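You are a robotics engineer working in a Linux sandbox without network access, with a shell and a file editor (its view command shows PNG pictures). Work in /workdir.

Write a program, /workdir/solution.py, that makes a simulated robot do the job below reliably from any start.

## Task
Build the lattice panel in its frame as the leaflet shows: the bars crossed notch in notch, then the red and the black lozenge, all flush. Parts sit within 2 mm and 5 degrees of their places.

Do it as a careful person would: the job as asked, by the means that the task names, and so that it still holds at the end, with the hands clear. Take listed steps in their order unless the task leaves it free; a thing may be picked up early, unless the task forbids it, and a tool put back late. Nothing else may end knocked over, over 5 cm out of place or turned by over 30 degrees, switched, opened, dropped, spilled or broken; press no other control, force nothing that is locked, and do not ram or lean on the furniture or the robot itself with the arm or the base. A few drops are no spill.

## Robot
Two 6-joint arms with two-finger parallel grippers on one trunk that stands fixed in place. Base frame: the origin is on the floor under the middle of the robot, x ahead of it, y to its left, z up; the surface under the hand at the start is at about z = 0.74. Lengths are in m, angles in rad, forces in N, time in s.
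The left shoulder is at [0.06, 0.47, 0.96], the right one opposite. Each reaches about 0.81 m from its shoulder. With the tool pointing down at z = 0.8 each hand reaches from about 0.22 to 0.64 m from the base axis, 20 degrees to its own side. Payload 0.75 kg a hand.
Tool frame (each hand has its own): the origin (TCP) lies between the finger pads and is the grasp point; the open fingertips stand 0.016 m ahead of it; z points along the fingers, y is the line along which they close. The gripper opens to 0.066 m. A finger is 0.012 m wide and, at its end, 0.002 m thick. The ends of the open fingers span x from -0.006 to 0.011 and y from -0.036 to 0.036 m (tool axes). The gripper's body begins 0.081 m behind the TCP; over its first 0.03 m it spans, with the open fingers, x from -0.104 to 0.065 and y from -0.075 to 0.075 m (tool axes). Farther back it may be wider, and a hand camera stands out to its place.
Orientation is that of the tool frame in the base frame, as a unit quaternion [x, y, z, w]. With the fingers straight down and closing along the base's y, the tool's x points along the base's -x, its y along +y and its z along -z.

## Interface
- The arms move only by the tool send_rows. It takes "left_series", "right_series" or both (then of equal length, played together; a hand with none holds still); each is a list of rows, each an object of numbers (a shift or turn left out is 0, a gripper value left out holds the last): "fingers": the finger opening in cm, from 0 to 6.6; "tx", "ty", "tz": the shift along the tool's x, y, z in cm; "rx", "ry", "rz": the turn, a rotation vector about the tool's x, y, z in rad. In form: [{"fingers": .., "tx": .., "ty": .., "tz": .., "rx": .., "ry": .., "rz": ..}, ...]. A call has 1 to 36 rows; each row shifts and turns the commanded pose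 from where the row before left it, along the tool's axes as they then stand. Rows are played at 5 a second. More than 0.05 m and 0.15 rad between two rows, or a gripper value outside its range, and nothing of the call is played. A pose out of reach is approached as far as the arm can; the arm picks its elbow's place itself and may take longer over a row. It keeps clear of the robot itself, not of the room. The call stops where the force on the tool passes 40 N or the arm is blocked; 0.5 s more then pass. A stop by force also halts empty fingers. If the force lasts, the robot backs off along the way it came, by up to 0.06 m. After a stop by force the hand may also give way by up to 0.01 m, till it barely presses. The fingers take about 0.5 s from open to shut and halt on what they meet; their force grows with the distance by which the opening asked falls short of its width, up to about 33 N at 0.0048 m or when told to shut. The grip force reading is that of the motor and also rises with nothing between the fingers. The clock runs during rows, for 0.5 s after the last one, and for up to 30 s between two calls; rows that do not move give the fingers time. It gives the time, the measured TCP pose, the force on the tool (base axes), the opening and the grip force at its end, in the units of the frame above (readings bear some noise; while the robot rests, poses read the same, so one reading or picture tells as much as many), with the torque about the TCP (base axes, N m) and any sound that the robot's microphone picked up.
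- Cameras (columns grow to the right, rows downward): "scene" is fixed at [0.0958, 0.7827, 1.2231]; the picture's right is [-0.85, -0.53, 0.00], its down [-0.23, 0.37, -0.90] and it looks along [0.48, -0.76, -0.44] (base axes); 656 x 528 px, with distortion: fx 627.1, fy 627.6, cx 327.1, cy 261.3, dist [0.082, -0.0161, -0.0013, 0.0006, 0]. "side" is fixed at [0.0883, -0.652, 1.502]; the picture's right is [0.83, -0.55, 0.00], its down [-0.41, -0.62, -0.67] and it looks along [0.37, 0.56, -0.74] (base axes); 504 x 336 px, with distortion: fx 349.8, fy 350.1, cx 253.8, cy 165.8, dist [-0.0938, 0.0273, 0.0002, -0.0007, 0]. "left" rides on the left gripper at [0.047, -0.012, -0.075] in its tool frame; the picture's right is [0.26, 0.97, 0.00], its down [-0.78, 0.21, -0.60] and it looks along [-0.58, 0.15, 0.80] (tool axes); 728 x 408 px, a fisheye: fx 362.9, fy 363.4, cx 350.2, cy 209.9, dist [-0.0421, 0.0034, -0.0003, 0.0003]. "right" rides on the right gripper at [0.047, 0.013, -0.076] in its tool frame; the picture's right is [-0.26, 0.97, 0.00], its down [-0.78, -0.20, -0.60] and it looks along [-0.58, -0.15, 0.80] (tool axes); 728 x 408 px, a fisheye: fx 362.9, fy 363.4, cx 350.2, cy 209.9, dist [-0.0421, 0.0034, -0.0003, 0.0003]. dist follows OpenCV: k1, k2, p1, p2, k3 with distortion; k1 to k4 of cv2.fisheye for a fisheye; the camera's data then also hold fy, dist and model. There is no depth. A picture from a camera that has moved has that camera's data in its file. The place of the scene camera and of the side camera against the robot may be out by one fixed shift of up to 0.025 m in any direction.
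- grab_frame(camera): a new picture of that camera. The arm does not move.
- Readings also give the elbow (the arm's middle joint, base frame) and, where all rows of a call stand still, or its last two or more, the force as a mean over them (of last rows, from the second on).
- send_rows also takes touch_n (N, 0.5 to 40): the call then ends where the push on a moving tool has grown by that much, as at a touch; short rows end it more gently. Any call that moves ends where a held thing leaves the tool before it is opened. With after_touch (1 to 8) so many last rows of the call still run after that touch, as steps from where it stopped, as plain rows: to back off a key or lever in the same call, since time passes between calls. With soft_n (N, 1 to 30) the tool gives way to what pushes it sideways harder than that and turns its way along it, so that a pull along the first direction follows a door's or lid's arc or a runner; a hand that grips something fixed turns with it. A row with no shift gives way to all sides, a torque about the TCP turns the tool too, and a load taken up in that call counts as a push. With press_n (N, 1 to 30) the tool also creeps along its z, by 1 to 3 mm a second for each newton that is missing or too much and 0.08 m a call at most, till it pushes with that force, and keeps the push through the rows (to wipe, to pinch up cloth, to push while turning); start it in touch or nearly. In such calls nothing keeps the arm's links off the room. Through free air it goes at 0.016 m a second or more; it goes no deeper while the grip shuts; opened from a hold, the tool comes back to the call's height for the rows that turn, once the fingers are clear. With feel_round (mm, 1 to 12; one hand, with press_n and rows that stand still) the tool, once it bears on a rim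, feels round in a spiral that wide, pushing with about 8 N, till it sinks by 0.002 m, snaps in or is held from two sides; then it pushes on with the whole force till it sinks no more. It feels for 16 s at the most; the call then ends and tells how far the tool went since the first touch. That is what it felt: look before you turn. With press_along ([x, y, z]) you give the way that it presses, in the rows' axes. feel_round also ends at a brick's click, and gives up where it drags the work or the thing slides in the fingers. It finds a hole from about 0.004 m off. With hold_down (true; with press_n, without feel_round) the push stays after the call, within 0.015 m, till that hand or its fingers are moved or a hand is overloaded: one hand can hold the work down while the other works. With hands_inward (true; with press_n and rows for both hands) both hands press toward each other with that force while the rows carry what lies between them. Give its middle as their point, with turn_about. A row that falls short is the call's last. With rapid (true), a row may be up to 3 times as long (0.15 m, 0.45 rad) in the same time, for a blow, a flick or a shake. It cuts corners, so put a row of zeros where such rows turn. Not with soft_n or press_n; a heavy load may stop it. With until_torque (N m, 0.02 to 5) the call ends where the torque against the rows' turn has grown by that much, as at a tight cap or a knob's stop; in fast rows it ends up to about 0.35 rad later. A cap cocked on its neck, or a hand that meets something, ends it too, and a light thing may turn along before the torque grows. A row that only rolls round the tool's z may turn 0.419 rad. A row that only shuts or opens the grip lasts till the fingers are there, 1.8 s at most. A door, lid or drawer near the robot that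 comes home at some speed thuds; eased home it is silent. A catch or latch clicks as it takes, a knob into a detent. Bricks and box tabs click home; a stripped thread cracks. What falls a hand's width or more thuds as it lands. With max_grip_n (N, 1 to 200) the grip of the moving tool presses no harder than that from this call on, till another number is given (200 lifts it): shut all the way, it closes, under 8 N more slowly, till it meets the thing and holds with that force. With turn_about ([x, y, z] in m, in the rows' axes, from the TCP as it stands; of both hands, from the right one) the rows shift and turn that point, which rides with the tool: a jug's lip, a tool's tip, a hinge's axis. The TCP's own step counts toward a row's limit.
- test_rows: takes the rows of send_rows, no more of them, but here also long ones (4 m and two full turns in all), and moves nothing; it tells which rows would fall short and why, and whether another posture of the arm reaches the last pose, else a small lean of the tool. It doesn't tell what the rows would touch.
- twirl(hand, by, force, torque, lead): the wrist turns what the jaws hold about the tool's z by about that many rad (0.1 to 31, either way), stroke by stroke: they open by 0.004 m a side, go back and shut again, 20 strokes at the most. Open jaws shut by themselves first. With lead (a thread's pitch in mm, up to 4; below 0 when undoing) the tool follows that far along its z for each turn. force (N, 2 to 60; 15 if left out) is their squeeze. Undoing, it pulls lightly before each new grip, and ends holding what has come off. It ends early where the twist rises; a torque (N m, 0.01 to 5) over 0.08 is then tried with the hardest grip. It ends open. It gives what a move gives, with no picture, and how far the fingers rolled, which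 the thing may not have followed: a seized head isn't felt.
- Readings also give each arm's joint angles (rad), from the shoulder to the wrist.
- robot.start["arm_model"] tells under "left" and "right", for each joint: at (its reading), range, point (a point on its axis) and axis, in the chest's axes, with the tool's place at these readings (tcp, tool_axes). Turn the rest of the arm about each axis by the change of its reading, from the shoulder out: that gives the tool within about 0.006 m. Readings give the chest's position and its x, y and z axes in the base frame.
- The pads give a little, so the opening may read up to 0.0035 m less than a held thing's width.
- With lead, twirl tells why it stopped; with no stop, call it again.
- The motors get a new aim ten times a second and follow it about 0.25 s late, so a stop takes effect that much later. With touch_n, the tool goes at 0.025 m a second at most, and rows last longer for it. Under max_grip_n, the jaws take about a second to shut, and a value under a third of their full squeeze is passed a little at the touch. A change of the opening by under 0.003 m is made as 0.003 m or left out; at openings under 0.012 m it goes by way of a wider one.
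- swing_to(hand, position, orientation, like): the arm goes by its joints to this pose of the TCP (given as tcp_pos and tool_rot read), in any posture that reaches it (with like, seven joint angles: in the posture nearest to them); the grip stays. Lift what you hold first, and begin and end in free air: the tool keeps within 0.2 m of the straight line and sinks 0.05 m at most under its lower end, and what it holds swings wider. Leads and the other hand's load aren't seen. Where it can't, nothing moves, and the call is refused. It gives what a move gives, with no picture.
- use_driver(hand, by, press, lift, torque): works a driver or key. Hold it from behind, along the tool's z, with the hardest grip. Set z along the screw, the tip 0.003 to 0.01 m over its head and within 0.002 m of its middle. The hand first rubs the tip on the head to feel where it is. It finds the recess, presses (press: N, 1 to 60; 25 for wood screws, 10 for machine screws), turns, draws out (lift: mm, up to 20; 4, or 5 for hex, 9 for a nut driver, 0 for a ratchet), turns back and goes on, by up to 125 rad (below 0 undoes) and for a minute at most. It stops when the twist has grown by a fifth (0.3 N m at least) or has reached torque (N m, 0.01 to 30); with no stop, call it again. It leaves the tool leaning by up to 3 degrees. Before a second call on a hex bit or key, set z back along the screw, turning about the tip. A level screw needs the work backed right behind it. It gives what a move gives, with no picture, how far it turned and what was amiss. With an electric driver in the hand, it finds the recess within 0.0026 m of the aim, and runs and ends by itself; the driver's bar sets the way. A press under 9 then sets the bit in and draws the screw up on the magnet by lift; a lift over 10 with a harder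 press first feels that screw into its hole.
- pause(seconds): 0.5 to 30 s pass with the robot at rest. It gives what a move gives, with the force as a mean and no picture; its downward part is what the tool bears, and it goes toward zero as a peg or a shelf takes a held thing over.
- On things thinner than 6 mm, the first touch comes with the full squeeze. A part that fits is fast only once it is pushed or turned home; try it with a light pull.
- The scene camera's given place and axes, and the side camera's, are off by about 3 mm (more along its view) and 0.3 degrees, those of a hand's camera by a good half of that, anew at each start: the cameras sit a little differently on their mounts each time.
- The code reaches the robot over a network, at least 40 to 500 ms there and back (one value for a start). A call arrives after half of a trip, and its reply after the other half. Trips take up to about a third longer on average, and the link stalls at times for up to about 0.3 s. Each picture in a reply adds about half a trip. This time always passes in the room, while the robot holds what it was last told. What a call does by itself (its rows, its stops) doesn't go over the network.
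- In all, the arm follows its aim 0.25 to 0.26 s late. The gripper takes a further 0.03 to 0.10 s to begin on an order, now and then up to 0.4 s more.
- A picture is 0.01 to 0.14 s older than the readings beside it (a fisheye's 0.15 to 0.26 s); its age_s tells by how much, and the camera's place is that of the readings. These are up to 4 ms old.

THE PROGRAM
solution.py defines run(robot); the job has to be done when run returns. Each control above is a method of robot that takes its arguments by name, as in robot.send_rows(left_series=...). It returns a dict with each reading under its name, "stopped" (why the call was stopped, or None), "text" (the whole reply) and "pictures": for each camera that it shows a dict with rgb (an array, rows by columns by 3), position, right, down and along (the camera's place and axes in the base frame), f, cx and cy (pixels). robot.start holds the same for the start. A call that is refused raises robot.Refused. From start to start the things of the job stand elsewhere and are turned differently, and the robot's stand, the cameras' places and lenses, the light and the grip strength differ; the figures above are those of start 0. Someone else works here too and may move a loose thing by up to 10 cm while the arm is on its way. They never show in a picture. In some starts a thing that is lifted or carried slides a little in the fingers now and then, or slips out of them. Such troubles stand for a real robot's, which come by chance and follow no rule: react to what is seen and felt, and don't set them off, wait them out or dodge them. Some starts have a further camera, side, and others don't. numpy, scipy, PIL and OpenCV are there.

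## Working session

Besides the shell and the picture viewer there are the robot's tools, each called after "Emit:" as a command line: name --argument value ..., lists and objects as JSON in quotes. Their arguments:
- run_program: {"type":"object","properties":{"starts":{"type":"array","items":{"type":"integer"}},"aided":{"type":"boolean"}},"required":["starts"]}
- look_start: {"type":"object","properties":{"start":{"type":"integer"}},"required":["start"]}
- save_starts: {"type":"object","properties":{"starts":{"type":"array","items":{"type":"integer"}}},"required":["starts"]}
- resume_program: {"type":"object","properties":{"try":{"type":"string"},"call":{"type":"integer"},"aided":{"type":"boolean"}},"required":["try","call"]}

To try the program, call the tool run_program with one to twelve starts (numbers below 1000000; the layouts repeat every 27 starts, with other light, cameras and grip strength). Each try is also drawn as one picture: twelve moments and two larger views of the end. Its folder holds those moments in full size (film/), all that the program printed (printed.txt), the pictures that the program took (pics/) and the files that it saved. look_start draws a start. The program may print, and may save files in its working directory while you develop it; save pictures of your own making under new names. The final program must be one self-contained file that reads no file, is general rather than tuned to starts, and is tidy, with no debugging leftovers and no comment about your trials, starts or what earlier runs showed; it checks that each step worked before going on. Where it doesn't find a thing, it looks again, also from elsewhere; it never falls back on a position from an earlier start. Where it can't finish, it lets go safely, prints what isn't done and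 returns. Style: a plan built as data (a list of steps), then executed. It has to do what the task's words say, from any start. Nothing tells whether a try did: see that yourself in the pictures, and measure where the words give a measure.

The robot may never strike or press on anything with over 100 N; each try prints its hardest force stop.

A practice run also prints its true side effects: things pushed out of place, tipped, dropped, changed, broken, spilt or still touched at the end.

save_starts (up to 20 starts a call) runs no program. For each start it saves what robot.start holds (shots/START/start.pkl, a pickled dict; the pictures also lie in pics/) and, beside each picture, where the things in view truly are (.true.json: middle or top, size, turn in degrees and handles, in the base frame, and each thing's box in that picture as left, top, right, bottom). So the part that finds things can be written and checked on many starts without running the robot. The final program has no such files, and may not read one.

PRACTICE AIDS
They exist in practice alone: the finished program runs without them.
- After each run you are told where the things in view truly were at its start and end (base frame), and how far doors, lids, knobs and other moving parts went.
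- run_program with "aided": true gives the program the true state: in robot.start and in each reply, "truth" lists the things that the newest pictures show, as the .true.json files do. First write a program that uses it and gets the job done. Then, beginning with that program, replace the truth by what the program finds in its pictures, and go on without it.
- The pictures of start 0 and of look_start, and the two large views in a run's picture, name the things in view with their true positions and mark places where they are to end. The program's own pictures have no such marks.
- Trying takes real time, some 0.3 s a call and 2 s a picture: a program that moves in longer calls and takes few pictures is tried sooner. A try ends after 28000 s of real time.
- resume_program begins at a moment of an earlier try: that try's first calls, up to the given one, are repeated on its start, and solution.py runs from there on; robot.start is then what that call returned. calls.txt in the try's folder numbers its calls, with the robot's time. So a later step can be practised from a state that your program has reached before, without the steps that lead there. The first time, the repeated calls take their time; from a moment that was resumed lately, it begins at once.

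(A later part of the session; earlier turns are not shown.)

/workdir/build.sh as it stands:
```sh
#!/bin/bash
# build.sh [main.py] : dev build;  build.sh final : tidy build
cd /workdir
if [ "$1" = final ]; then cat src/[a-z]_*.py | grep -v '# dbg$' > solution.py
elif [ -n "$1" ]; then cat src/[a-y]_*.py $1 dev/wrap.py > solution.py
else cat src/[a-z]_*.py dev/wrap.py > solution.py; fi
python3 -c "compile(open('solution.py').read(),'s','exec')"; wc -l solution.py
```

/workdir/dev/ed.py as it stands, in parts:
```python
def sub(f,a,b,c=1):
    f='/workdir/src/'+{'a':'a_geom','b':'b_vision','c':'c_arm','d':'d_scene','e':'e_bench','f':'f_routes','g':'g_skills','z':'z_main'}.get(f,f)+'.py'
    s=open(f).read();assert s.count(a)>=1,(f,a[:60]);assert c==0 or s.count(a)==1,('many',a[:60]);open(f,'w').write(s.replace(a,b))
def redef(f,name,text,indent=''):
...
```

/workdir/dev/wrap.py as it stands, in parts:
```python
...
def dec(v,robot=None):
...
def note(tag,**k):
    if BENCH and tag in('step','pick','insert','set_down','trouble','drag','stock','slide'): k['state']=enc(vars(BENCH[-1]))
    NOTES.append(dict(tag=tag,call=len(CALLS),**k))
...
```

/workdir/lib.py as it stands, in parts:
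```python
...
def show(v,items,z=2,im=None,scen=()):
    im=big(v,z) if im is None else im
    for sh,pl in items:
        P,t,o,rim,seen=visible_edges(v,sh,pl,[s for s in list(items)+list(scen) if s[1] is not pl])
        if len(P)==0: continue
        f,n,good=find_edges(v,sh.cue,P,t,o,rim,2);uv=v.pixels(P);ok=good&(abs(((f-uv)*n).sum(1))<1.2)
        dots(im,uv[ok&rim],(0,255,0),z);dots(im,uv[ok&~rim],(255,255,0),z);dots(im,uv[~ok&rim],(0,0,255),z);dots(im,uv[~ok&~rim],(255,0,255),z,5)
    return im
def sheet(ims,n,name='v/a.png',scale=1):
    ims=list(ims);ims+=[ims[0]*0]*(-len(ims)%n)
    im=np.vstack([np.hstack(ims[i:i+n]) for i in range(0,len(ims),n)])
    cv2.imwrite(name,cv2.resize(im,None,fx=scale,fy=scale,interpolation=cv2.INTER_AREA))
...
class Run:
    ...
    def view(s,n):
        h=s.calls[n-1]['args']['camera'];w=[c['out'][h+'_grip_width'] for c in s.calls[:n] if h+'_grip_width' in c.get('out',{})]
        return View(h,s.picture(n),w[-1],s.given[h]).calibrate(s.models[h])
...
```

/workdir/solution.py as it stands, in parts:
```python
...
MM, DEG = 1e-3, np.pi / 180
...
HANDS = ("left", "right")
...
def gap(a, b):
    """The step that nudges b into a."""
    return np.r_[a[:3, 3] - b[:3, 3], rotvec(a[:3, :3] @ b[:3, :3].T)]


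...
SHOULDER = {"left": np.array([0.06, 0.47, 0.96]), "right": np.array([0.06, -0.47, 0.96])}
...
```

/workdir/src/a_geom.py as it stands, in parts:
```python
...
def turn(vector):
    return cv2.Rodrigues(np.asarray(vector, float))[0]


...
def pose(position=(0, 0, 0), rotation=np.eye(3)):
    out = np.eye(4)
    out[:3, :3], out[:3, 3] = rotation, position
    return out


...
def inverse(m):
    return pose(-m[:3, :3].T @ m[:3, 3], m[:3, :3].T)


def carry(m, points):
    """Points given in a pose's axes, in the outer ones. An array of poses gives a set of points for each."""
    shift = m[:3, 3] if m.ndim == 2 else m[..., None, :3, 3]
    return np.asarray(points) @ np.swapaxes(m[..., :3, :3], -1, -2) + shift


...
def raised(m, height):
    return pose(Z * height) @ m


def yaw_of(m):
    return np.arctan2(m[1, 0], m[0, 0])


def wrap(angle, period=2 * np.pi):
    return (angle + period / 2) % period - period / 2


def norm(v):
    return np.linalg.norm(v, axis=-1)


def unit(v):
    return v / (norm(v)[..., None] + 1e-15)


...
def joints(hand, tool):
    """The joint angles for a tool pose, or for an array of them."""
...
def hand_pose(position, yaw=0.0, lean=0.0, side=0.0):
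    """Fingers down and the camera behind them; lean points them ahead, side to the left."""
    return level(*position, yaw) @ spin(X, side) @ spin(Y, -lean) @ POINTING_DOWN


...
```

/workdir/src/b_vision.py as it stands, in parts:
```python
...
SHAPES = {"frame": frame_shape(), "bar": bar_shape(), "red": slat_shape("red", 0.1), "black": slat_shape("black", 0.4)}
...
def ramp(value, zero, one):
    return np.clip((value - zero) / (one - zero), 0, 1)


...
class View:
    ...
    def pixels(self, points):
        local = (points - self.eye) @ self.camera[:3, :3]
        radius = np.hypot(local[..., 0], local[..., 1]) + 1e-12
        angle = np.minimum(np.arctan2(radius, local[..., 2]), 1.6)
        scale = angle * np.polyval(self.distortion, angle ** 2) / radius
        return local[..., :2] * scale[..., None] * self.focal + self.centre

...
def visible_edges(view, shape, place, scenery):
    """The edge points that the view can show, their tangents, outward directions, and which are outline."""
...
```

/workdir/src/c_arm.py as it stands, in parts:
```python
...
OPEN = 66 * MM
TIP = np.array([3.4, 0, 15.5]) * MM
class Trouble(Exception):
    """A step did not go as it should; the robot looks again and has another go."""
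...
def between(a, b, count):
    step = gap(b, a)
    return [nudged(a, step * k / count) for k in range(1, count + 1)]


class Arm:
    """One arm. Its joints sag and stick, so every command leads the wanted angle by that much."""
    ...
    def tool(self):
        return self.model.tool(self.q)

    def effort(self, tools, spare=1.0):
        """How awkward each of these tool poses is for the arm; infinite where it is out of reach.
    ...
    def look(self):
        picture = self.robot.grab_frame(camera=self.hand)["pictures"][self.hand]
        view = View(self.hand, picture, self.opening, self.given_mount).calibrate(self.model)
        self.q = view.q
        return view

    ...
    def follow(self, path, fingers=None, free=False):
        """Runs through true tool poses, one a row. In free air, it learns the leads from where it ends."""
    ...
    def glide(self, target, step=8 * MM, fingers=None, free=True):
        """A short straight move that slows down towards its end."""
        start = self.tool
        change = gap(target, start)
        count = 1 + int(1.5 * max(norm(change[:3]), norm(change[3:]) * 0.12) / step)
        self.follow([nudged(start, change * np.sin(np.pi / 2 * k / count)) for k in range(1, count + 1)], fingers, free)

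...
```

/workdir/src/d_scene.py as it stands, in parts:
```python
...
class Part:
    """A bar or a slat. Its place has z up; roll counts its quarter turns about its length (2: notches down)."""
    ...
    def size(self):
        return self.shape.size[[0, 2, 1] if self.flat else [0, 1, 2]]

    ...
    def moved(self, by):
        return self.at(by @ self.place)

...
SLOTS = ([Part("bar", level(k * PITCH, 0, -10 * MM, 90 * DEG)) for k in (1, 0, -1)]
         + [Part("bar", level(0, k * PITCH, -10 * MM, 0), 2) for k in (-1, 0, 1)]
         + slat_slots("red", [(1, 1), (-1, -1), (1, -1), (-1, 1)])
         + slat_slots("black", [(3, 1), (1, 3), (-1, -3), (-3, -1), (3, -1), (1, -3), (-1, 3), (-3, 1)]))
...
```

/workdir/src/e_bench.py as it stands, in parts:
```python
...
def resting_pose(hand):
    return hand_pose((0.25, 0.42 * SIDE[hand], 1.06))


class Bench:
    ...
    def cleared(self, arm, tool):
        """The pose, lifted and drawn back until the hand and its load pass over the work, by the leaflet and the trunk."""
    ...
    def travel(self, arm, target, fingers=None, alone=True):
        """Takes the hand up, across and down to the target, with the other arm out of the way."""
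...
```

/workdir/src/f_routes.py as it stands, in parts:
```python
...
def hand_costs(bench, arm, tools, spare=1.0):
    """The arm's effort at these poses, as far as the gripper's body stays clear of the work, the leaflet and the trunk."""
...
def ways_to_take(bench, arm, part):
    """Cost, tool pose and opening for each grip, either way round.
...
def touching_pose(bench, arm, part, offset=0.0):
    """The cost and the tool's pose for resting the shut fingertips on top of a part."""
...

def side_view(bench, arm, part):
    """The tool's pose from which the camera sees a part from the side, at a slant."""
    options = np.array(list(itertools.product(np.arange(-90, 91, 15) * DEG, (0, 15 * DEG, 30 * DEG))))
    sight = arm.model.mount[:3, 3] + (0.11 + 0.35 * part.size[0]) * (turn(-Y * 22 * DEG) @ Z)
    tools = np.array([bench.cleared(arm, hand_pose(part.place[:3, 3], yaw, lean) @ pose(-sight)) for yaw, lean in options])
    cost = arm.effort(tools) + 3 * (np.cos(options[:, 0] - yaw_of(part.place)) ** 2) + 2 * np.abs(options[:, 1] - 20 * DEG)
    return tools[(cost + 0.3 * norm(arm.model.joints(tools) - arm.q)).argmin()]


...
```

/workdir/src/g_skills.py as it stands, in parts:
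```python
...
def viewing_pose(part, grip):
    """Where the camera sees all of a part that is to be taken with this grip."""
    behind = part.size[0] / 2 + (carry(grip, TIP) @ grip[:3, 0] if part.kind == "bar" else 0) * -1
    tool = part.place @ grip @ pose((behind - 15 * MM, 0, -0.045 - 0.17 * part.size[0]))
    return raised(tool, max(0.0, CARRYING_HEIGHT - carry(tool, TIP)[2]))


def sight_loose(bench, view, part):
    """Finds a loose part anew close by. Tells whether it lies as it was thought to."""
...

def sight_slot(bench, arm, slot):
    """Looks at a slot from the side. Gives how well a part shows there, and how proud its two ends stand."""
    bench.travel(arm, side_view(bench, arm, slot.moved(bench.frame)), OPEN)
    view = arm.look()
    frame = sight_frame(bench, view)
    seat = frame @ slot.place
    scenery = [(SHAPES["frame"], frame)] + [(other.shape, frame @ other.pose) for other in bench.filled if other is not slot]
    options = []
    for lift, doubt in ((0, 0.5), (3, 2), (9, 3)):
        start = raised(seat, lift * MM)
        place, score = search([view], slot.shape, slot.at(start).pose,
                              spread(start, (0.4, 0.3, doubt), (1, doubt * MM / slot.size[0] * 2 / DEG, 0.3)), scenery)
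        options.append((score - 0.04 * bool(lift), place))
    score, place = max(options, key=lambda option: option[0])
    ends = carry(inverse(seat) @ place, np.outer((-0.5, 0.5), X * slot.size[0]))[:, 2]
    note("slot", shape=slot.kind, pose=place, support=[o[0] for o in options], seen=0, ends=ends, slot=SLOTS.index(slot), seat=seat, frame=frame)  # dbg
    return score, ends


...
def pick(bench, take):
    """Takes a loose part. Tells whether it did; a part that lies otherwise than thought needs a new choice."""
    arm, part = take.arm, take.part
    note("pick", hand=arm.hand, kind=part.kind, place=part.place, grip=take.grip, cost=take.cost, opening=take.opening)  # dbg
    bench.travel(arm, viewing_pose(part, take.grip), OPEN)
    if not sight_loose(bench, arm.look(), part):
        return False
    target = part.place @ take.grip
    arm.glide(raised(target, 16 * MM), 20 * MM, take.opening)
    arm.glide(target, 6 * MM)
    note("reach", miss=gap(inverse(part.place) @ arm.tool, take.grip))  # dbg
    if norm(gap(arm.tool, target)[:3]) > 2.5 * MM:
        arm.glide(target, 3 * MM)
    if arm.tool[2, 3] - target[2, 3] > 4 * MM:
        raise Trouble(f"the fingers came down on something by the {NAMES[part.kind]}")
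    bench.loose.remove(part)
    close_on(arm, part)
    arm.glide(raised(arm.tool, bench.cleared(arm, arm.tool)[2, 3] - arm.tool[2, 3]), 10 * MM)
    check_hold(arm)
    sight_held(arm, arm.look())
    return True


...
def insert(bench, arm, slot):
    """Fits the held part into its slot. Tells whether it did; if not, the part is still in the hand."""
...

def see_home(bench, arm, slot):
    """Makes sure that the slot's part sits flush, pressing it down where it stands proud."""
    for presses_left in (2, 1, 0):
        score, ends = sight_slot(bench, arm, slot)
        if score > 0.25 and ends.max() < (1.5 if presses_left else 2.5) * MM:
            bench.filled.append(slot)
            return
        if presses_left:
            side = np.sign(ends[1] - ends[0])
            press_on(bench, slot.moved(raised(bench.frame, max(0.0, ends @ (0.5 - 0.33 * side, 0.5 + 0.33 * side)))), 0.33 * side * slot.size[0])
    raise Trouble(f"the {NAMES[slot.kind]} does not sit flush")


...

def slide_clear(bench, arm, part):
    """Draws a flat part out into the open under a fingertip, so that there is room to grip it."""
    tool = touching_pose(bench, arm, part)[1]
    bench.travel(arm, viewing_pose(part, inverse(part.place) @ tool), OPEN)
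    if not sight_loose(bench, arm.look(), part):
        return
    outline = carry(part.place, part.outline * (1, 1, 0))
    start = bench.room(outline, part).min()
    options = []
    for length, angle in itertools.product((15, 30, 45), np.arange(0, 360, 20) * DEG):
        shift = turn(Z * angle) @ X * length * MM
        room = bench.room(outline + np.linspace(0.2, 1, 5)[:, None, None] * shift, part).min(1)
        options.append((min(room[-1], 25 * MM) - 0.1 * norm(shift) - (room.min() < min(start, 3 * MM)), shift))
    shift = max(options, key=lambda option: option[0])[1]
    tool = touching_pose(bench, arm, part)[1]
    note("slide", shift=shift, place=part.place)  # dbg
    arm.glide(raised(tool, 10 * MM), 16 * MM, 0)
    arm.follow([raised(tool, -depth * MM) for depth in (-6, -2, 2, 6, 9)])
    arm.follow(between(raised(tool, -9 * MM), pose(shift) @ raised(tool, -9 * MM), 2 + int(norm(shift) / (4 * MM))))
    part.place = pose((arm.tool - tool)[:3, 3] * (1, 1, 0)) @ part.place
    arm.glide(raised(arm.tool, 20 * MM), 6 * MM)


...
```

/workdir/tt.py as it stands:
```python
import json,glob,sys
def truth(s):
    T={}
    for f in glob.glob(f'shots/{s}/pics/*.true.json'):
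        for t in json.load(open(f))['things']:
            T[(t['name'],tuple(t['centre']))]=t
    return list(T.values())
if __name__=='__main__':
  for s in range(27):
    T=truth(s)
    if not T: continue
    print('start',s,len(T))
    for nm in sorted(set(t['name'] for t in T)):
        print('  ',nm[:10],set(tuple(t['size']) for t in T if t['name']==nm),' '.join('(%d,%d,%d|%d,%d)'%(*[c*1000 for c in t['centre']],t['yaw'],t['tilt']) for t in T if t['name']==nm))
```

```bash
cd /workdir; cat src/z_main.py dev/wrap.py; sed -n 215,228p src/b_vision.py | head -0; grep -n "def visible_edges" -A22 src/b_vision.py
```

```text
# ---------------------------------------------------------------- the steps

def look_over(bench):
    """Photographs the table, calibrates both arms on the frame and takes stock."""
    views = []
    for hand in ("right", "left"):
        bench.arms[hand].jump(resting_pose(hand))
    for arm in bench.arms.values():
        own = bench.take_views(arm, TABLE_VIEWS)
        arm.model.cast = colour_cast(own)
        views += [view.calibrate(arm.model) for view in own]
        views += bench.take_views(arm, FRAME_VIEWS, find_frame(views)[1][:2, 3])
    models, bench.frame, sightings = calibrate(views, {hand: arm.model for hand, arm in bench.arms.items()})
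    for hand, arm in bench.arms.items():
        if sum(view.hand == hand for view, *_ in sightings) < 2:
            raise Trouble(f"the {hand} camera does not make out the frame")
    for hand, arm in bench.arms.items():
        arm.model = models[hand]
    note("cal", models={h: vars(models[h]) for h in HANDS}, frame=bench.frame, n=len(sightings))  # dbg
    bench.home = bench.frame
    bench.take_stock(views)


def look_again(bench):
    """Finds the frame and the loose parts anew, from other places than the last time."""
    bench.surveys += 1
    origin = 0.035 * turn(Z * 2.4 * bench.surveys)[:2, 0]
    views = [view for arm in bench.arms.values() for view in bench.take_views(arm, TABLE_VIEWS, origin)]
    rough = find_frame(views)[1]
    rough = level(*rough[:3, 3], yaw_of(bench.frame) + wrap(yaw_of(rough) - yaw_of(bench.frame), np.pi / 2))
    moved = gap(rough, bench.frame)
    if norm(moved[:2]) > 6 * MM or abs(moved[5]) > 3 * DEG:
        bench.frame = rough
    if norm(moved[:2]) > 20 * MM:
        bench.home = nudged(bench.home, moved)
    for arm in bench.arms.values():
        views += bench.take_views(arm, FRAME_VIEWS[1:3], bench.frame[:2, 3])
        sight_frame(bench, views[-2], arm.held and arm.held.moved(views[-2].tool))
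    bench.take_stock(views)


def get_hold(bench, choose):
    """Gets a part into a hand, held by its faces, by the way that choose() names; gives that arm."""
    for _ in range(6):
        take = choose()
        if take is None or not np.isfinite(take.cost):
            raise Trouble("no such part is in sight and within reach")
        if take.grip is None:
            slide_clear(bench, take.arm, take.part)
        elif pick(bench, take):
            return hand_over(bench, take.arm) if take.arm.held.flat else take.arm
    raise Trouble("the part cannot be taken")


def move_frame(bench, shift):
    """Stands aside what is in the way, then shifts the frame."""
    for part in in_the_way(bench, shift):
        arm = get_hold(bench, lambda: best_take(bench, part, 0 if part.flat else part.roll, lambda hand: 0))
        spots, costs = free_spots(bench, arm.held, [swept_block(bench, shift)])
        set_down(bench, arm, spots, costs + 3 * norm(spots[:, :2, 3] - bench.frame[:2, 3] - shift[:2]))
    drag_frame(bench, shift)


def bring_within_reach(bench, slots):
    shift = best_shift(bench, slots)
    if shift.any():
        move_frame(bench, shift)


def fill(bench, slot):
    """Fetches a part for the slot and fits it, standing it down for a new grip or the other hand where that helps."""
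    if slot not in bench.filled and not np.isfinite([seat_costs(bench, arm, slot, grips(slot)[0]).min() for arm in bench.arms.values()]).any():
        bring_within_reach(bench, [slot] + [other for other in SLOTS if other is not slot and other not in bench.filled])
    for _ in range(4):
        if slot in bench.filled:
            return
        relay = Relay(bench, slot)
        arm = get_hold(bench, lambda: min((best_take(bench, part, slot.roll, relay.finish) for part in bench.loose if part.kind == slot.kind),
                                          key=lambda take: take.cost, default=None))
        grip = inverse(arm.held.place)[None]
        by_spot = (relay.onward + spot_costs(bench, arm, relay.spots, grip)[..., 0]).min(initial=np.inf)
        if held_seat_costs(bench, arm, slot).min() < by_spot + 1 and insert(bench, arm, slot):
            see_home(bench, arm, slot)
        else:
            relay = Relay(bench, slot)
            set_down(bench, arm, relay.spots, relay.onward + 1.5 * norm(relay.spots[:, :2, 3] - arm.tool[:2, 3]))
    if slot not in bench.filled:
        raise Trouble("the part does not go in")


def put_frame_back(bench):
    shift = 0 * X if bench.home is None else gap(bench.home, bench.frame)[:3] * (1, 1, 0)
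    if norm(shift) > 25 * MM:
        shares = [share for share in np.arange(0.9, 0.1, -0.1) if can_shift(bench, share * shift)]
        if shares:
            move_frame(bench, shift * shares[0])


def withdraw(bench):
    for arm in bench.arms.values():
        bench.travel(arm, resting_pose(arm.hand), None if arm.held else OPEN, alone=False)


def lift_hands(bench):
    """Opens a hand that has no proper hold, and lifts both clear."""
    for arm in bench.arms.values():
        if not holds(arm):
            arm.held = None
            arm.set_fingers(min(OPEN, max(arm.opening + 8 * MM, RELEASE)))
    for arm in bench.arms.values():
        if arm.tool[2, 3] < 0.85:
            arm.glide(raised(arm.tool, 45 * MM))
        arm.jump(bench.cleared(arm, raised(arm.tool, 10 * MM)))


def empty_hands(bench):
    for arm in bench.arms.values():
        if holds(arm):
            spots, costs = free_spots(bench, arm.held)
            set_down(bench, arm, spots, costs + 3 * norm(spots[:, :2, 3] - arm.tool[:2, 3]))


@dataclass
class Step:
    text: str
    action: object
    arguments: tuple = ()


def slot_name(slot):
    name = ("lower bar", "", "upper bar")[slot.roll] if slot.kind == "bar" else NAMES[slot.kind]
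    return f"{name} {[other for other in SLOTS if (other.kind, other.roll) == (slot.kind, slot.roll)].index(slot) + 1}"


PLAN = [Step("look over the table", look_over),
        Step("bring the frame within reach", bring_within_reach, (SLOTS,)),
        *[Step(f"fit {slot_name(slot)}", fill, (slot,)) for slot in SLOTS],
        Step("put the frame back", put_frame_back),
        Step("take the hands away", withdraw)]
GIVING_UP = [Step("lift the hands", lift_hands), Step("put down what they hold", empty_hands), *PLAN[-2:]]


def attempt(robot, bench, step, tries=5):
    """Does a step. After any trouble it looks again, puts down what it holds and has another go."""
    for count in range(tries):
        try:
            if count:
                lift_hands(bench)
            if count and bench.home is not None:
                look_again(bench)
                empty_hands(bench)
            note("step", text=step.text)  # dbg
            step.action(bench, *step.arguments)
            return True
        except (Trouble, robot.Refused) as trouble:
            print(f"{step.text}: {trouble}")
            note("trouble", text=str(trouble))  # dbg
    return False


def run(robot):
    bench = Bench({hand: Arm(robot, hand) for hand in HANDS})
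    for index, step in enumerate(PLAN):
        if not attempt(robot, bench, step):
            print("Not done: " + ", ".join(left.text for left in PLAN[index:-1]))
            for last in GIVING_UP:
                attempt(robot, bench, last, 1)
            return
    print("The panel is built.")

NOTES=[];CALLS=[];BENCH=[]
_init=Bench.__init__
def _i(s,*a): _init(s,*a);BENCH.append(s)
Bench.__init__=_i
def enc(v):
    if isinstance(v,Part): return ('slot',SLOTS.index(v)) if v in SLOTS else ('part',v.kind,v.place,v.roll)
    if isinstance(v,ArmModel): return ('model',dict(vars(v)))
    if isinstance(v,Arm): return ('arm',{k:enc(x) for k,x in vars(v).items() if k!='robot'})
    if isinstance(v,list): return [enc(x) for x in v]
    if isinstance(v,dict): return {k:enc(x) for k,x in v.items()}
    return v.copy() if isinstance(v,np.ndarray) else v
def dec(v,robot=None):
    if isinstance(v,tuple) and v and isinstance(v[0],str):
        if v[0]=='slot': return SLOTS[v[1]]
        if v[0]=='part': return Part(*v[1:])
        if v[0]=='model': return ArmModel(**v[1])
        if v[0]=='arm':
            a=Arm.__new__(Arm);a.__dict__.update(dec(v[1]));a.robot=robot;return a
    if isinstance(v,list): return [dec(x,robot) for x in v]
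    if isinstance(v,dict): return {k:dec(x,robot) for k,x in v.items()}
    return v
def restore(state,robot):
    import base64,pickle
    b=Bench({});b.__dict__.update(dec(pickle.loads(base64.b64decode(state)),robot));return b
def note(tag,**k):
    if BENCH and tag in('step','pick','insert','set_down','trouble','drag','stock','slide'): k['state']=enc(vars(BENCH[-1]))
    NOTES.append(dict(tag=tag,call=len(CALLS),**k))
class Recorder:
    def __init__(s,robot): s.r=robot;s.start=robot.start;s.Refused=robot.Refused
    def __getattr__(s,name):
        def f(**k):
            try: out=getattr(s.r,name)(**k)
            except s.Refused as e:
                CALLS.append(dict(name=name,args=k,refused=str(e)));raise
            CALLS.append(dict(name=name,args=k,out={a:b for a,b in out.items() if a!='pictures'},pics={c:{a:b for a,b in p.items() if a!='rgb'} for c,p in (out.get('pictures') or {}).items()}))
            if len(CALLS)%100==0: dump(s)
            return out
        return f
def dump(s):
    import pickle
    pickle.dump(dict(start={a:b for a,b in s.start.items() if a!='pictures'},pics={c:{a:b for a,b in p.items() if a!='rgb'} for c,p in s.start['pictures'].items()},calls=CALLS,notes=NOTES),open('log.pkl','wb'))
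_run=run
def run(robot):
    import time,traceback;t=time.time();r=Recorder(robot)
    try: _run(r)
    except Exception: print(traceback.format_exc()[-900:])
    dump(r);print('real %.0f cpu %.0f calls %d'%(time.time()-t,time.process_time(),len(CALLS)))
194:def visible_edges(view, shape, place, scenery):
195-    """The edge points that the view can show, their tangents, outward directions, and which are outline."""
196-    points = carry(place, shape.edges[:, 0])
197-    tangent, face, other_face = (shape.edges[:, k] @ place[:3, :3].T for k in (1, 2, 3))
198-    sight = unit(view.eye - points)
199-    facing = np.array([(sight * face).sum(1), (sight * other_face).sum(1)])
200-    outward = unit(np.cross(tangent, sight))
201-    outward *= np.sign((outward * (face + other_face)).sum(1))[:, None]
202-    keep = (facing.max(0) > 0) & (np.abs((tangent * sight).sum(1)) < 0.97)
203-    keep[keep] = ~hidden(view.eye, points[keep], [(shape, place)])
204-    rim = keep & (facing.min(0) <= 0)
205-    rim[rim] = ~hidden(view.eye, (points + 0.4 * MM * outward - 0.04 * sight)[rim], [(shape, place)])
206-    if shape.cue in ("red", "black"):   # lacquer mirrors the room where it is seen at a slant
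207-        rim &= ~((facing > 0) & (facing < 0.25)).any(0)
208-    whole = max(rim.sum(), 1)
209-    keep &= rim | (np.abs(facing).min(0) > 0.07)
210-    keep &= lookup(view.clear, view.pixels(points)) > 0.5
211-    keep[keep] = ~hidden(view.eye, points[keep], scenery)
212-    return points[keep], tangent[keep], outward[keep], rim[keep], (rim & keep).sum() / whole
213-
214-
215-def edge_normals(view, points, tangent, outward):
216-    """Where edge points lie in the picture, and the directions there that lead outward across their edges."""
```

```bash
cd /workdir; cat lib.py; ls runs 2>/dev/null | tail -30; ls; ls dev; cat dev/h1.py dev/ed.py
```

```text
import glob,pickle,time,json,sys,os
for _f in sorted(glob.glob('/workdir/src/[a-y]_*.py')): exec(compile(open(_f).read(),_f,'exec'))
from tt import truth
np.set_printoptions(precision=2,suppress=True,linewidth=170)
def oldviews(path): return [View(l['h'],l['pic'],l['r']) for l in pickle.load(open(path,'rb')) if 'pic' in l]
def big(v,z=2): return cv2.resize(v.rgb[...,::-1],None,fx=z,fy=z,interpolation=cv2.INTER_CUBIC)
def dots(im,uv,col,z=2,r=8):
    for u in uv:
        if abs(u).max()<2000: cv2.circle(im,(int((u[0]+.5)*z*8-4),int((u[1]+.5)*z*8-4)),r,col,-1,cv2.LINE_AA,3)
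    return im
def show(v,items,z=2,im=None,scen=()):
    im=big(v,z) if im is None else im
    for sh,pl in items:
        P,t,o,rim,seen=visible_edges(v,sh,pl,[s for s in list(items)+list(scen) if s[1] is not pl])
        if len(P)==0: continue
        f,n,good=find_edges(v,sh.cue,P,t,o,rim,2);uv=v.pixels(P);ok=good&(abs(((f-uv)*n).sum(1))<1.2)
        dots(im,uv[ok&rim],(0,255,0),z);dots(im,uv[ok&~rim],(255,255,0),z);dots(im,uv[~ok&rim],(0,0,255),z);dots(im,uv[~ok&~rim],(255,0,255),z,5)
    return im
def sheet(ims,n,name='v/a.png',scale=1):
    ims=list(ims);ims+=[ims[0]*0]*(-len(ims)%n)
    im=np.vstack([np.hstack(ims[i:i+n]) for i in range(0,len(ims),n)])
    cv2.imwrite(name,cv2.resize(im,None,fx=scale,fy=scale,interpolation=cv2.INTER_AREA))
def note(*a,**k): pass
class Run:
    def __init__(s,pat,base=None):
        s.dir=sorted(glob.glob(f'/workdir/runs/{pat}'))[-1];d=pickle.load(open(s.dir+'/log.pkl','rb'));s.__dict__.update(d)
        if base: b=Run(base);s.given,s.models=b.given,b.models
        else:
            s.given={h:inverse(read_pose(s.start,h))@camera_pose(s.pics[h]) for h in HANDS}
            c=[n for n in s.notes if n['tag']=='cal'];s.models={h:ArmModel(**c[-1]['models'][h]) if c else ArmModel(h,s.given[h]) for h in HANDS}
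        s.shots=[i+1 for i,c in enumerate(s.calls) if c['name']=='grab_frame']
        s.files=sorted([f for f in glob.glob(s.dir+'/pics/*.png') if '/000_' not in f],key=lambda f:int(os.path.basename(f).split('_')[0]))
        if base: s.files=s.files[-len(s.shots):]
    def picture(s,n):
        c=s.calls[n-1];h=c['args']['camera'];return dict(c['pics'][h],rgb=cv2.imread(s.files[s.shots.index(n)])[...,::-1].copy())
    def view(s,n):
        h=s.calls[n-1]['args']['camera'];w=[c['out'][h+'_grip_width'] for c in s.calls[:n] if h+'_grip_width' in c.get('out',{})]
        return View(h,s.picture(n),w[-1],s.given[h]).calibrate(s.models[h])
    def drawn(s,n,z=1):
        im=show(s.view(n),[(SHAPES[k['shape']],k['pose']) for k in s.notes if k['call']==n and 'shape' in k],z)
        cv2.putText(im,str(n),(5,20),0,.7,(0,255,255),2);return im
def surveyed(s):
    "views, models, frame of a recorded survey"
    if os.path.exists(f'/workdir/runs/007_start{s}') and not glob.glob(f'/workdir/runs/0[1-9][2-9]_start{s}'):
        L=[l for l in pickle.load(open(f'/workdir/runs/007_start{s}/log.pkl','rb')) if 'pic' in l]
        M,F=pickle.load(open(f'/workdir/v/cal{s}.pkl','rb'))
        V=[View(l['h'],l['pic'],.066,inverse(read_pose(l['r'],l['h']))@camera_pose(l['pic'])) for l in L]
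        return [v.calibrate(M[v.hand]) for v in V],M,F
    for d in sorted(glob.glob(f'/workdir/runs/*_start{s}'))[::-1]:
        if os.path.exists(d+'/log.pkl') and any(n['tag']=='cal' for n in pickle.load(open(d+'/log.pkl','rb'))['notes']): break
    R=Run(os.path.basename(d));c=[n for n in R.notes if n['tag']=='cal'][0]
    return [R.view(n) for n in R.shots if n<=c['call']],R.models,c['frame']
013_start16
013_start18
013_start6
014_start6
015_start6
016_start6
017_start6
018_start13
019_start0
019_start1
019_start13
019_start14
019_start15
019_start19
019_start20
019_start22
019_start26
019_start3
019_start6
019_start8
020_start1
020_start13
020_start15
020_start19
020_start20
020_start22
020_start3
020_start6
020_start8
021_start3
build.sh
dev
lib.py
pics
r
runs
shots
solution.py
src
start0
tt.py
v
a1.py
a2.py
a3.py
a4.py
b1.py
b2.py
b3.py
b4.py
b5.py
b6.py
c1.py
c2.py
c3.py
c4.py
d1.py
d2.py
d3.py
d4.py
d5.py
d6.py
d7.py
d8.py
d9.py
e.py
e1.py
e2.py
e3.py
e4.py
ed.py
f1.py
f2.py
f3.py
f4.py
f5.py
f6.py
f7.py
f8.py
film.py
g1.py
g2.py
g3.py
h1.py
i1.py
i2.py
i3.py
i4.py
i5.py
j1.py
j2.py
j3.py
k0.py
l1.py
m1.py
mkres.py
plot.py
pp.py
replay.py
res.py
rs.py
t1.py
t2.py
tmp.py
v0.py
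wrap.py
x1.py
x2.py
x20.py
x3.py
x4.py
from lib import *
# compact per-run summary: insertions (heights), slot checks, presses, holds, troubles
for d in sorted(glob.glob('runs/'+sys.argv[1])):
    if not os.path.exists(d+'/log.pkl'): continue
    R=Run(os.path.basename(d));out=[]
    for n in R.notes:
        t=n['tag']
        if t=='step' and n['text'].startswith('fit'): out.append('\n  %d:'%n['call'])
        if t=='pick': out.append('P%s%.0f/%.0f'%(n['hand'][0],carry(n['grip'],TIP)[0]/MM,np.arccos(-n['grip'][2,2].clip(-1,1))/DEG))
        if t=='loose': out.append('%.0f'%(n['support']*100)+('' if n['roll'][0]==n['roll'][1] else 'R!'))
        if t=='held':
            s=n['step'];out.append('h%.0f'%(n['support']*100)+('(%.0f,%.0f|%.0f)'%(s[0]/MM,s[2]/MM,s[4]/DEG) if max(abs(s[0]/MM),abs(s[2]/MM),abs(s[4]/DEG))>2.4 else ''))
        if t=='insert': out.append('I%d'%n['slot'])
        if t=='height': out.append('%.0f'%(n['at'][2]/MM))
        if t=='slot': out.append('[%.0f %.1f %.1f]'%(max(n['support'])*100,*n['ends']/MM))
        if t=='pressed': out.append('PRESS%.1f'%n['height'])
        if t=='set_down': out.append('D%s'%('rail' if n['spot'][2,3]>.76 else ''))
        if t in('slide','drag','offered'): out.append(t.upper())
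        if t=='trouble': out.append('!!%d %s!!'%(n['call'],n['text']))
    L=' '.join(out).split('\n')
    import re
    if '-a' not in sys.argv: L=L[:1]+[l for l in L[1:] if '!' in l or 'PRESS' in l or l.count(' I')>1 or l.count(' P')>2 or 'SLIDE' in l or any(max(map(abs,map(int,m)))>4 for m in re.findall(r'\((-?\d+),(-?\d+)\|(-?\d+)\)',l))]
    print(d[5:],'\n'.join(l[:int(os.environ.get('W',420))] for l in L))
def sub(f,a,b,c=1):
    f='/workdir/src/'+{'a':'a_geom','b':'b_vision','c':'c_arm','d':'d_scene','e':'e_bench','f':'f_routes','g':'g_skills','z':'z_main'}.get(f,f)+'.py'
    s=open(f).read();assert s.count(a)>=1,(f,a[:60]);assert c==0 or s.count(a)==1,('many',a[:60]);open(f,'w').write(s.replace(a,b))
def redef(f,name,text,indent=''):
    "replace a whole def (or class) by text"
    import re
    f='/workdir/src/'+{'a':'a_geom','b':'b_vision','c':'c_arm','d':'d_scene','e':'e_bench','f':'f_routes','g':'g_skills','z':'z_main'}.get(f,f)+'.py'
    L=open(f).read().split('\n');i=[k for k,l in enumerate(L) if re.match(indent+r'(def|class) '+name+r'\b',l)];assert len(i)==1,(name,i);i=i[0]
    j=i+1
    while j<len(L) and (not L[j].strip() or L[j].startswith(indent+' ')): j+=1
    while not L[j-1].strip(): j-=1
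    if text.strip(): L[i:j]=text.strip('\n').split('\n')
    else:
        while j<len(L) and not L[j].strip(): j+=1
        L[i:j]=[]
    open(f,'w').write('\n'.join(L))
```

```bash
cd /workdir; cat > dev/tmp.py <<'E'
from lib import *
ims=[]
for r,n in (('020_start20',506),('020_start8',463)):
    R=Run(r);v=R.view(n)
    k=[k for k in R.notes if k['call']==n and k['tag']=='slot'][0]
    sl=SLOTS[k['slot']];fr=k['frame'];pl=fr@sl.pose
    print(k['slot'],k['support'],pl[:3,3],v.eye, v.pixels(pl[:3,3]), v.tool[:3,3],v.hand)
    P,t,o,rim,seen=visible_edges(v,sl.shape,pl,[])
    print(len(P),rim.sum())
    sc=[(SHAPES['frame'],fr)]+[(o.shape,fr@o.pose) for o in SLOTS[:k['slot']]]
    P,t,o,rim,seen=visible_edges(v,sl.shape,pl,sc)
    print(len(P),rim.sum())
    ims.append(show(v,[(sl.shape,pl)],1,scen=sc))
sheet(ims,2)
E
./r dev/tmp.py
```

```text
17 [np.float64(0.0), np.float64(-0.04), np.float64(-0.04)] [0.28 0.13 0.75] [0.22 0.12 0.87] [517.12 -62.2 ] [0.24 0.06 0.81] right
0 0
0 0
16 [np.float64(0.0), np.float64(-0.04), np.float64(-0.04)] [0.38 0.13 0.75] [0.3  0.09 0.87] [599.65 -84.49] [0.32 0.03 0.81] right
0 0
0 0
```

View /workdir/v/a.png

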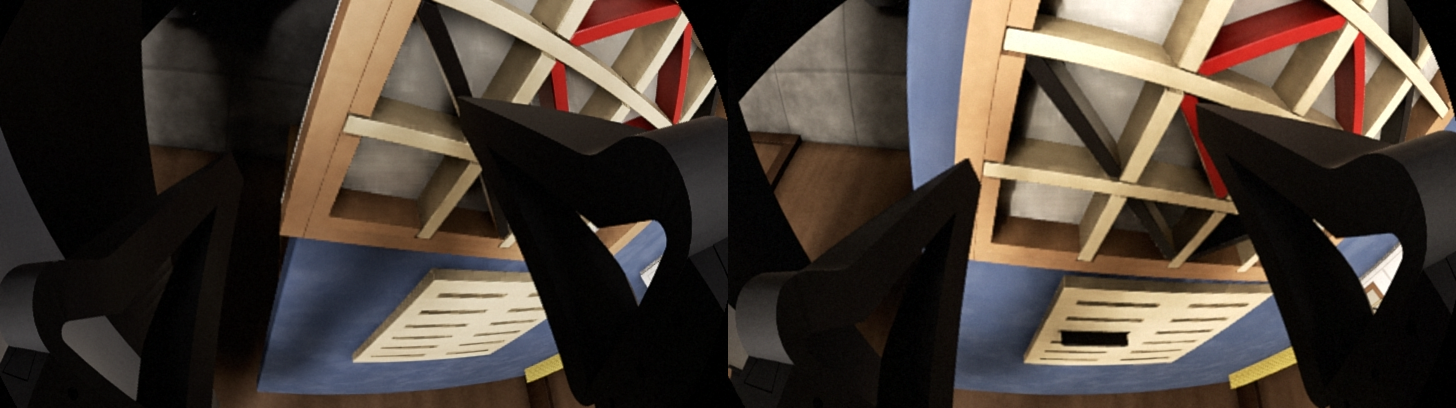

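```bash
cd /workdir; cat > dev/tmp.py <<'E'
import sys;sys.path.insert(0,'dev')
from ed import *
redef('f','side_view','''
def side_views(bench, part):
    """The ways to see a part from the side, at a slant, best first: cost, arm, tool pose and line of sight."""
    middle, sight, options = part.place[:3, 3], turn(-Y * 22 * DEG) @ Z, []
    for arm in bench.arms.values():
        eye = arm.model.mount[:3, 3]
        standoff = pose(-eye - (0.11 + 0.35 * part.size[0]) * sight)
        tools = np.array([bench.cleared(arm, hand_pose(middle, yaw * DEG, lean * DEG) @ standoff)
                          for yaw in range(-90, 91, 15) for lean in (-15, 0, 15, 30)])
        rays = unit(middle - carry(tools, [eye])[:, 0])
        off_centre = np.arccos((rays * (tools[:, :3, :3] @ sight)).sum(1).clip(-1, 1))
        cost = (arm.effort(tools) + (off_centre / (10 * DEG)) ** 2 + 3 * (unit(rays[:, :2]) @ part.place[:2, 0]) ** 2
                + 2 * np.abs(np.arccos(-rays[:, 2]) - 42 * DEG) + 0.3 * norm(arm.model.joints(tools) - arm.q)
                + 3 * norm(tools[:, :3, 3] - arm.tool[:3, 3]))
        options += zip(cost, itertools.repeat(arm), tools, rays)
    return sorted(options, key=lambda option: option[0])
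''')
sub('g','''def sight_slot(bench, arm, slot):''','''def sight_slot(bench, slot):''')
sub('g','''    bench.travel(arm, side_view(bench, arm, slot.moved(bench.frame)), OPEN)
''','''    _, arm, tool, _ = side_views(bench, slot.moved(bench.frame))[0]
    bench.travel(arm, tool, OPEN)
''')
sub('g','def see_home(bench, arm, slot)','def see_home(bench, slot)')
sub('g','sight_slot(bench, arm, slot)','sight_slot(bench, slot)')
sub('z','see_home(bench, arm, slot)','see_home(bench, slot)')
sub('g','''    if norm(gap(arm.tool, target)[:3]) > 2.5 * MM:
        arm.glide(target, 3 * MM)
    if arm.tool[2, 3] - target[2, 3] > 4 * MM:
''','''    if norm(gap(arm.tool, target)[:3]) > 3.5 * MM:
        arm.glide(target, 3 * MM)
    depth = lambda tool: part.place[2, 3] + part.size[2] / 2 - carry(tool, TIP)[2]
    if depth(arm.tool) < 0.4 * depth(target):
''')
redef('g','slide_clear','''
def slide_clear(bench, arm, part):
    """Draws a flat part out under a fingertip, to where it can be gripped."""
    tool = touching_pose(bench, arm, part)[1]
    bench.travel(arm, viewing_pose(part, inverse(part.place) @ tool), OPEN)
    if not sight_loose(bench, arm.look(), part):
        return
    tool = touching_pose(bench, arm, part)[1]
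    shift = best_slide(bench, arm, part, tool)
    note("slide", shift=shift, place=part.place)  # dbg
    arm.glide(raised(tool, 10 * MM), 16 * MM, 0)
    arm.follow([raised(tool, -depth * MM) for depth in (-6, -2, 2, 6, 9)])
    arm.follow(between(raised(tool, -9 * MM), pose(shift) @ raised(tool, -9 * MM), 2 + int(norm(shift) / (4 * MM))))
    part.place = pose((arm.tool - tool)[:3, 3] * (1, 1, 0)) @ part.place
    arm.glide(raised(arm.tool, 20 * MM), 6 * MM)
''')
sub('f','''def side_views(''','''def best_slide(bench, arm, part, tool):
    """The shift over the table, under this arm's fingertips, after which a flat part is best to grip."""
    outline = carry(part.place, part.outline * (1, 1, 0))
    least_room = min(bench.room(outline, part).min() - 1 * MM, 3 * MM)
    without = copy.copy(bench)
    without.loose, options = [other for other in bench.loose if other is not part], []
    for length, angle in itertools.product((20, 40, 65, 90), np.arange(0, 360, 20) * DEG):
        shift = turn(Z * angle) @ X * length * MM
        room = bench.room(outline + np.linspace(0.1, 1, 10)[:, None, None] * shift, part).min(1)
        if room.min() > least_room and np.isfinite(hand_costs(bench, arm, (pose(shift) @ tool)[None], 0.5)[0]):
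            grip = min(ways_to_take(without, taker, part.moved(pose(0.8 * shift)))[0].min() for taker in bench.arms.values())
            distance = norm(part.place[:3, 3] + shift - SHOULDER[arm.hand])
            options.append((min(grip, 10) + 10 * norm(shift) + 20 * distance + 3 * ramp(room[-1], 25 * MM, 0), shift))
    if not options:
        raise Trouble("a flat part is hemmed in")
    return min(options, key=lambda option: option[0])[1]


def side_views(''')
E
python3 dev/tmp.py; sed -i "s/if t=='height': out.append('%.0f'%(n\['at'\]\[2\]\/MM))/if t=='height': out.append('%.0f'%(n['at'][2]\/MM))\n        if t=='stirred': out.append('s%.0f'%(n['at'][2]\/MM))/" dev/h1.py; sed -i "s/'PRESS' in l or/'PRESS' in l or re.search(r' s-?\\\\d',l) or/" dev/h1.py; grep -n "stirred\|PRESS' in" dev/h1.py
cat > dev/tmp.py <<'E'
from lib import *
exec(open('dev/wrap.py').read().split('def note(')[0])
import base64
for r,n in (('020_start20',506),('020_start8',463)):
    R=Run(r)
    st=[k for k in R.notes if 'state' in k and k['call']<n]
    if not st: print('no state'); continue
    b=Bench({});b.__dict__.update(dec(st[-1]['state']))
    for sl in SLOTS:
        t=time.time();c,arm,tool,ray=side_views(b,sl.moved(b.frame))[0]
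        print(SLOTS.index(sl),arm.hand,'%.1f'%c,ray,'%.2f'%(time.time()-t))
E
./r dev/tmp.py; ./r dev/h1.py '019_start1' -a
```

```text
15:        if t=='stirred': out.append('s%.0f'%(n['at'][2]/MM))
23:    if '-a' not in sys.argv: L=L[:1]+[l for l in L[1:] if '!' in l or 'PRESS' in l or re.search(r' s-?\d',l) or l.count(' I')>1 or l.count(' P')>2 or 'SLIDE' in l or any(max(map(abs,map(int,m)))>4 for m in re.findall(r'\((-?\d+),(-?\d+)\|(-?\d+)\)',l))]
no state
no state
```

```bash
cd /workdir; cat > dev/mb.py <<'E'
from lib import *
def mock(run,call=None):
    "a bench with the run's models and stock"
    R=Run(run)
    b=Bench({})
    st=[k for k in R.notes if k['tag']=='stock' and (call is None or k['call']<=call)][-1 if call else 0]
    b.frame=b.home=st['frame'];b.table,b.fixtures,b.leaflet=st['table'],st['fixtures'],st['leaflet']
    b.loose=[Part(p['kind'],p['place'],p['roll']) for p in st['loose']]
    for h in HANDS:
        a=Arm.__new__(Arm);a.hand=h;a.model=R.models[h];a.held=None;a.q=a.model.joints(resting_pose(h));a.opening=OPEN;b.arms[h]=a
    return R,b
E
cat > dev/tmp.py <<'E'
from lib import *
sys.path.insert(0,'dev')
from mb import mock
for r,n in (('020_start20',506),('020_start8',463)):
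    R,b=mock(r)
    b.frame=[k for k in R.notes if k['call']==n and k['tag']=='slot'][0]['frame']
    out=[]
    for sl in SLOTS:
        t=time.time();c,arm,tool,ray=side_views(b,sl.moved(b.frame))[0]
        out.append('%s%.1f/%.0f/%.0f'%(arm.hand[0],c,np.arccos(-ray[2])/DEG,np.arccos(abs(unit(ray[:2])@(b.frame@sl.place)[:2,0]))/DEG))
    print(' '.join(out),time.time()-t)
for r in ('020_start19','020_start20','020_start22'):
    R,b=mock(r)
    for p in b.loose:
        if p.flat:
            for h,arm in b.arms.items():
                c,tool=touching_pose(b,arm,p)
                print(r,p.kind,p.place[:3,3],'%.0f'%(yaw_of(p.place)/DEG),h,c,ways_to_take(b,arm,p)[0].min(),end=' ')
                t=time.time()
                if np.isfinite(c): print(best_slide(b,arm,p,tool)/MM,time.time()-t)
                else: print()
E
./r dev/tmp.py; ./r dev/h1.py '020_start1' -a | head -12
```

```text
l1.9/37/89 l1.9/37/89 l1.9/37/89 l2.1/37/89 l2.0/37/89 l1.9/37/89 l2.4/34/89 r2.5/35/89 l2.2/34/89 l2.1/34/89 l2.4/34/89 l2.3/34/89 r2.3/35/89 l2.9/20/88 l2.3/34/89 l2.4/34/89 l2.2/34/89 l2.3/21/89 0.01924753189086914
l2.1/37/90 l2.1/37/90 l2.1/37/90 r2.2/37/90 l2.2/37/90 l2.0/37/90 l2.6/34/90 r2.3/35/90 l2.4/34/90 l2.2/34/90 l2.8/34/75 l2.4/34/90 r2.2/35/90 r2.3/35/90 l2.6/34/90 r2.6/35/90 l2.0/34/90 l2.1/34/90 0.019570350646972656
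020_start19 black [ 0.48 -0.12  0.74] -1 left inf inf 
020_start19 black [ 0.48 -0.12  0.74] -1 right 0.08585638354268091 1.445495648395332 [18.79  6.84  0.  ] 0.14928674697875977
020_start20 red [ 0.49 -0.07  0.74] 170 left 1.524436114257502 inf [-90.   0.   0.] 0.12549185752868652
020_start20 red [ 0.49 -0.07  0.74] 170 right 0.3872099472343865 0.8278118235149663 [-90.   0.   0.] 0.12410950660705566
020_start22 black [ 0.45 -0.28  0.74] 0 left inf inf 
020_start22 black [ 0.45 -0.28  0.74] 0 right 0.09595161597011395 inf [ 20.   -34.64   0.  ] 0.2100543975830078
020_start1 Pl-1/0 80 h100 D h100 Pr-1/0 61 h97 D h100 DRAG 
  86: Pl12/10 87 h100 I0 h95 25 13 -1 [66 -0.2 -0.1] 
  103: Pl12/0 88 h100 I1 h89 24 11 -1 [69 -0.1 -0.1] 
  120: Pl12/0 88 h100 I2 h96 25 13 -1 [71 -0.0 -0.1] 
  137: Pl12/15 88 h98 I3 !!145 the left arm did not get through: stopped in row 7 (left hand): the held thing left the tool; the commanded pose is now the measured one!! 
  185: Pl12/15 88 h100 I3 h94 20 13 -1 [62 -0.1 -0.5] 
  204: Pl12/15 87 h98 I4 h98 23 17 10 -1 [65 -0.1 -0.2] 
  223: Pl-17/0 90R! Pl-29/15 47R! Pl-20/0 91R! Pl-29/15 48R! Pl-20/0 91R! Pl-29/15 48R! !!235 the part cannot be taken!! 
  275: !!275 no such part is in sight and within reach!! 
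  315: Pl-29/5 61 !!321 the left hand has no proper hold of the bar!! 
  361: Pl29/15 87 Pl29/15 88 h89 h94 OFFERED h86 Drail h93 Pl-12/15 85 h96 I5 h94 24 13 2 -2 [65 -0.2 -0.2] 
  410: Pr1/5 74 h100 Drail h97 Pl1/0 73 h91 I6 h91 23 13 -2 [76 0.1 0.0] 
```

```bash
cd /workdir; ./build.sh
```

```text
1937 solution.py
```

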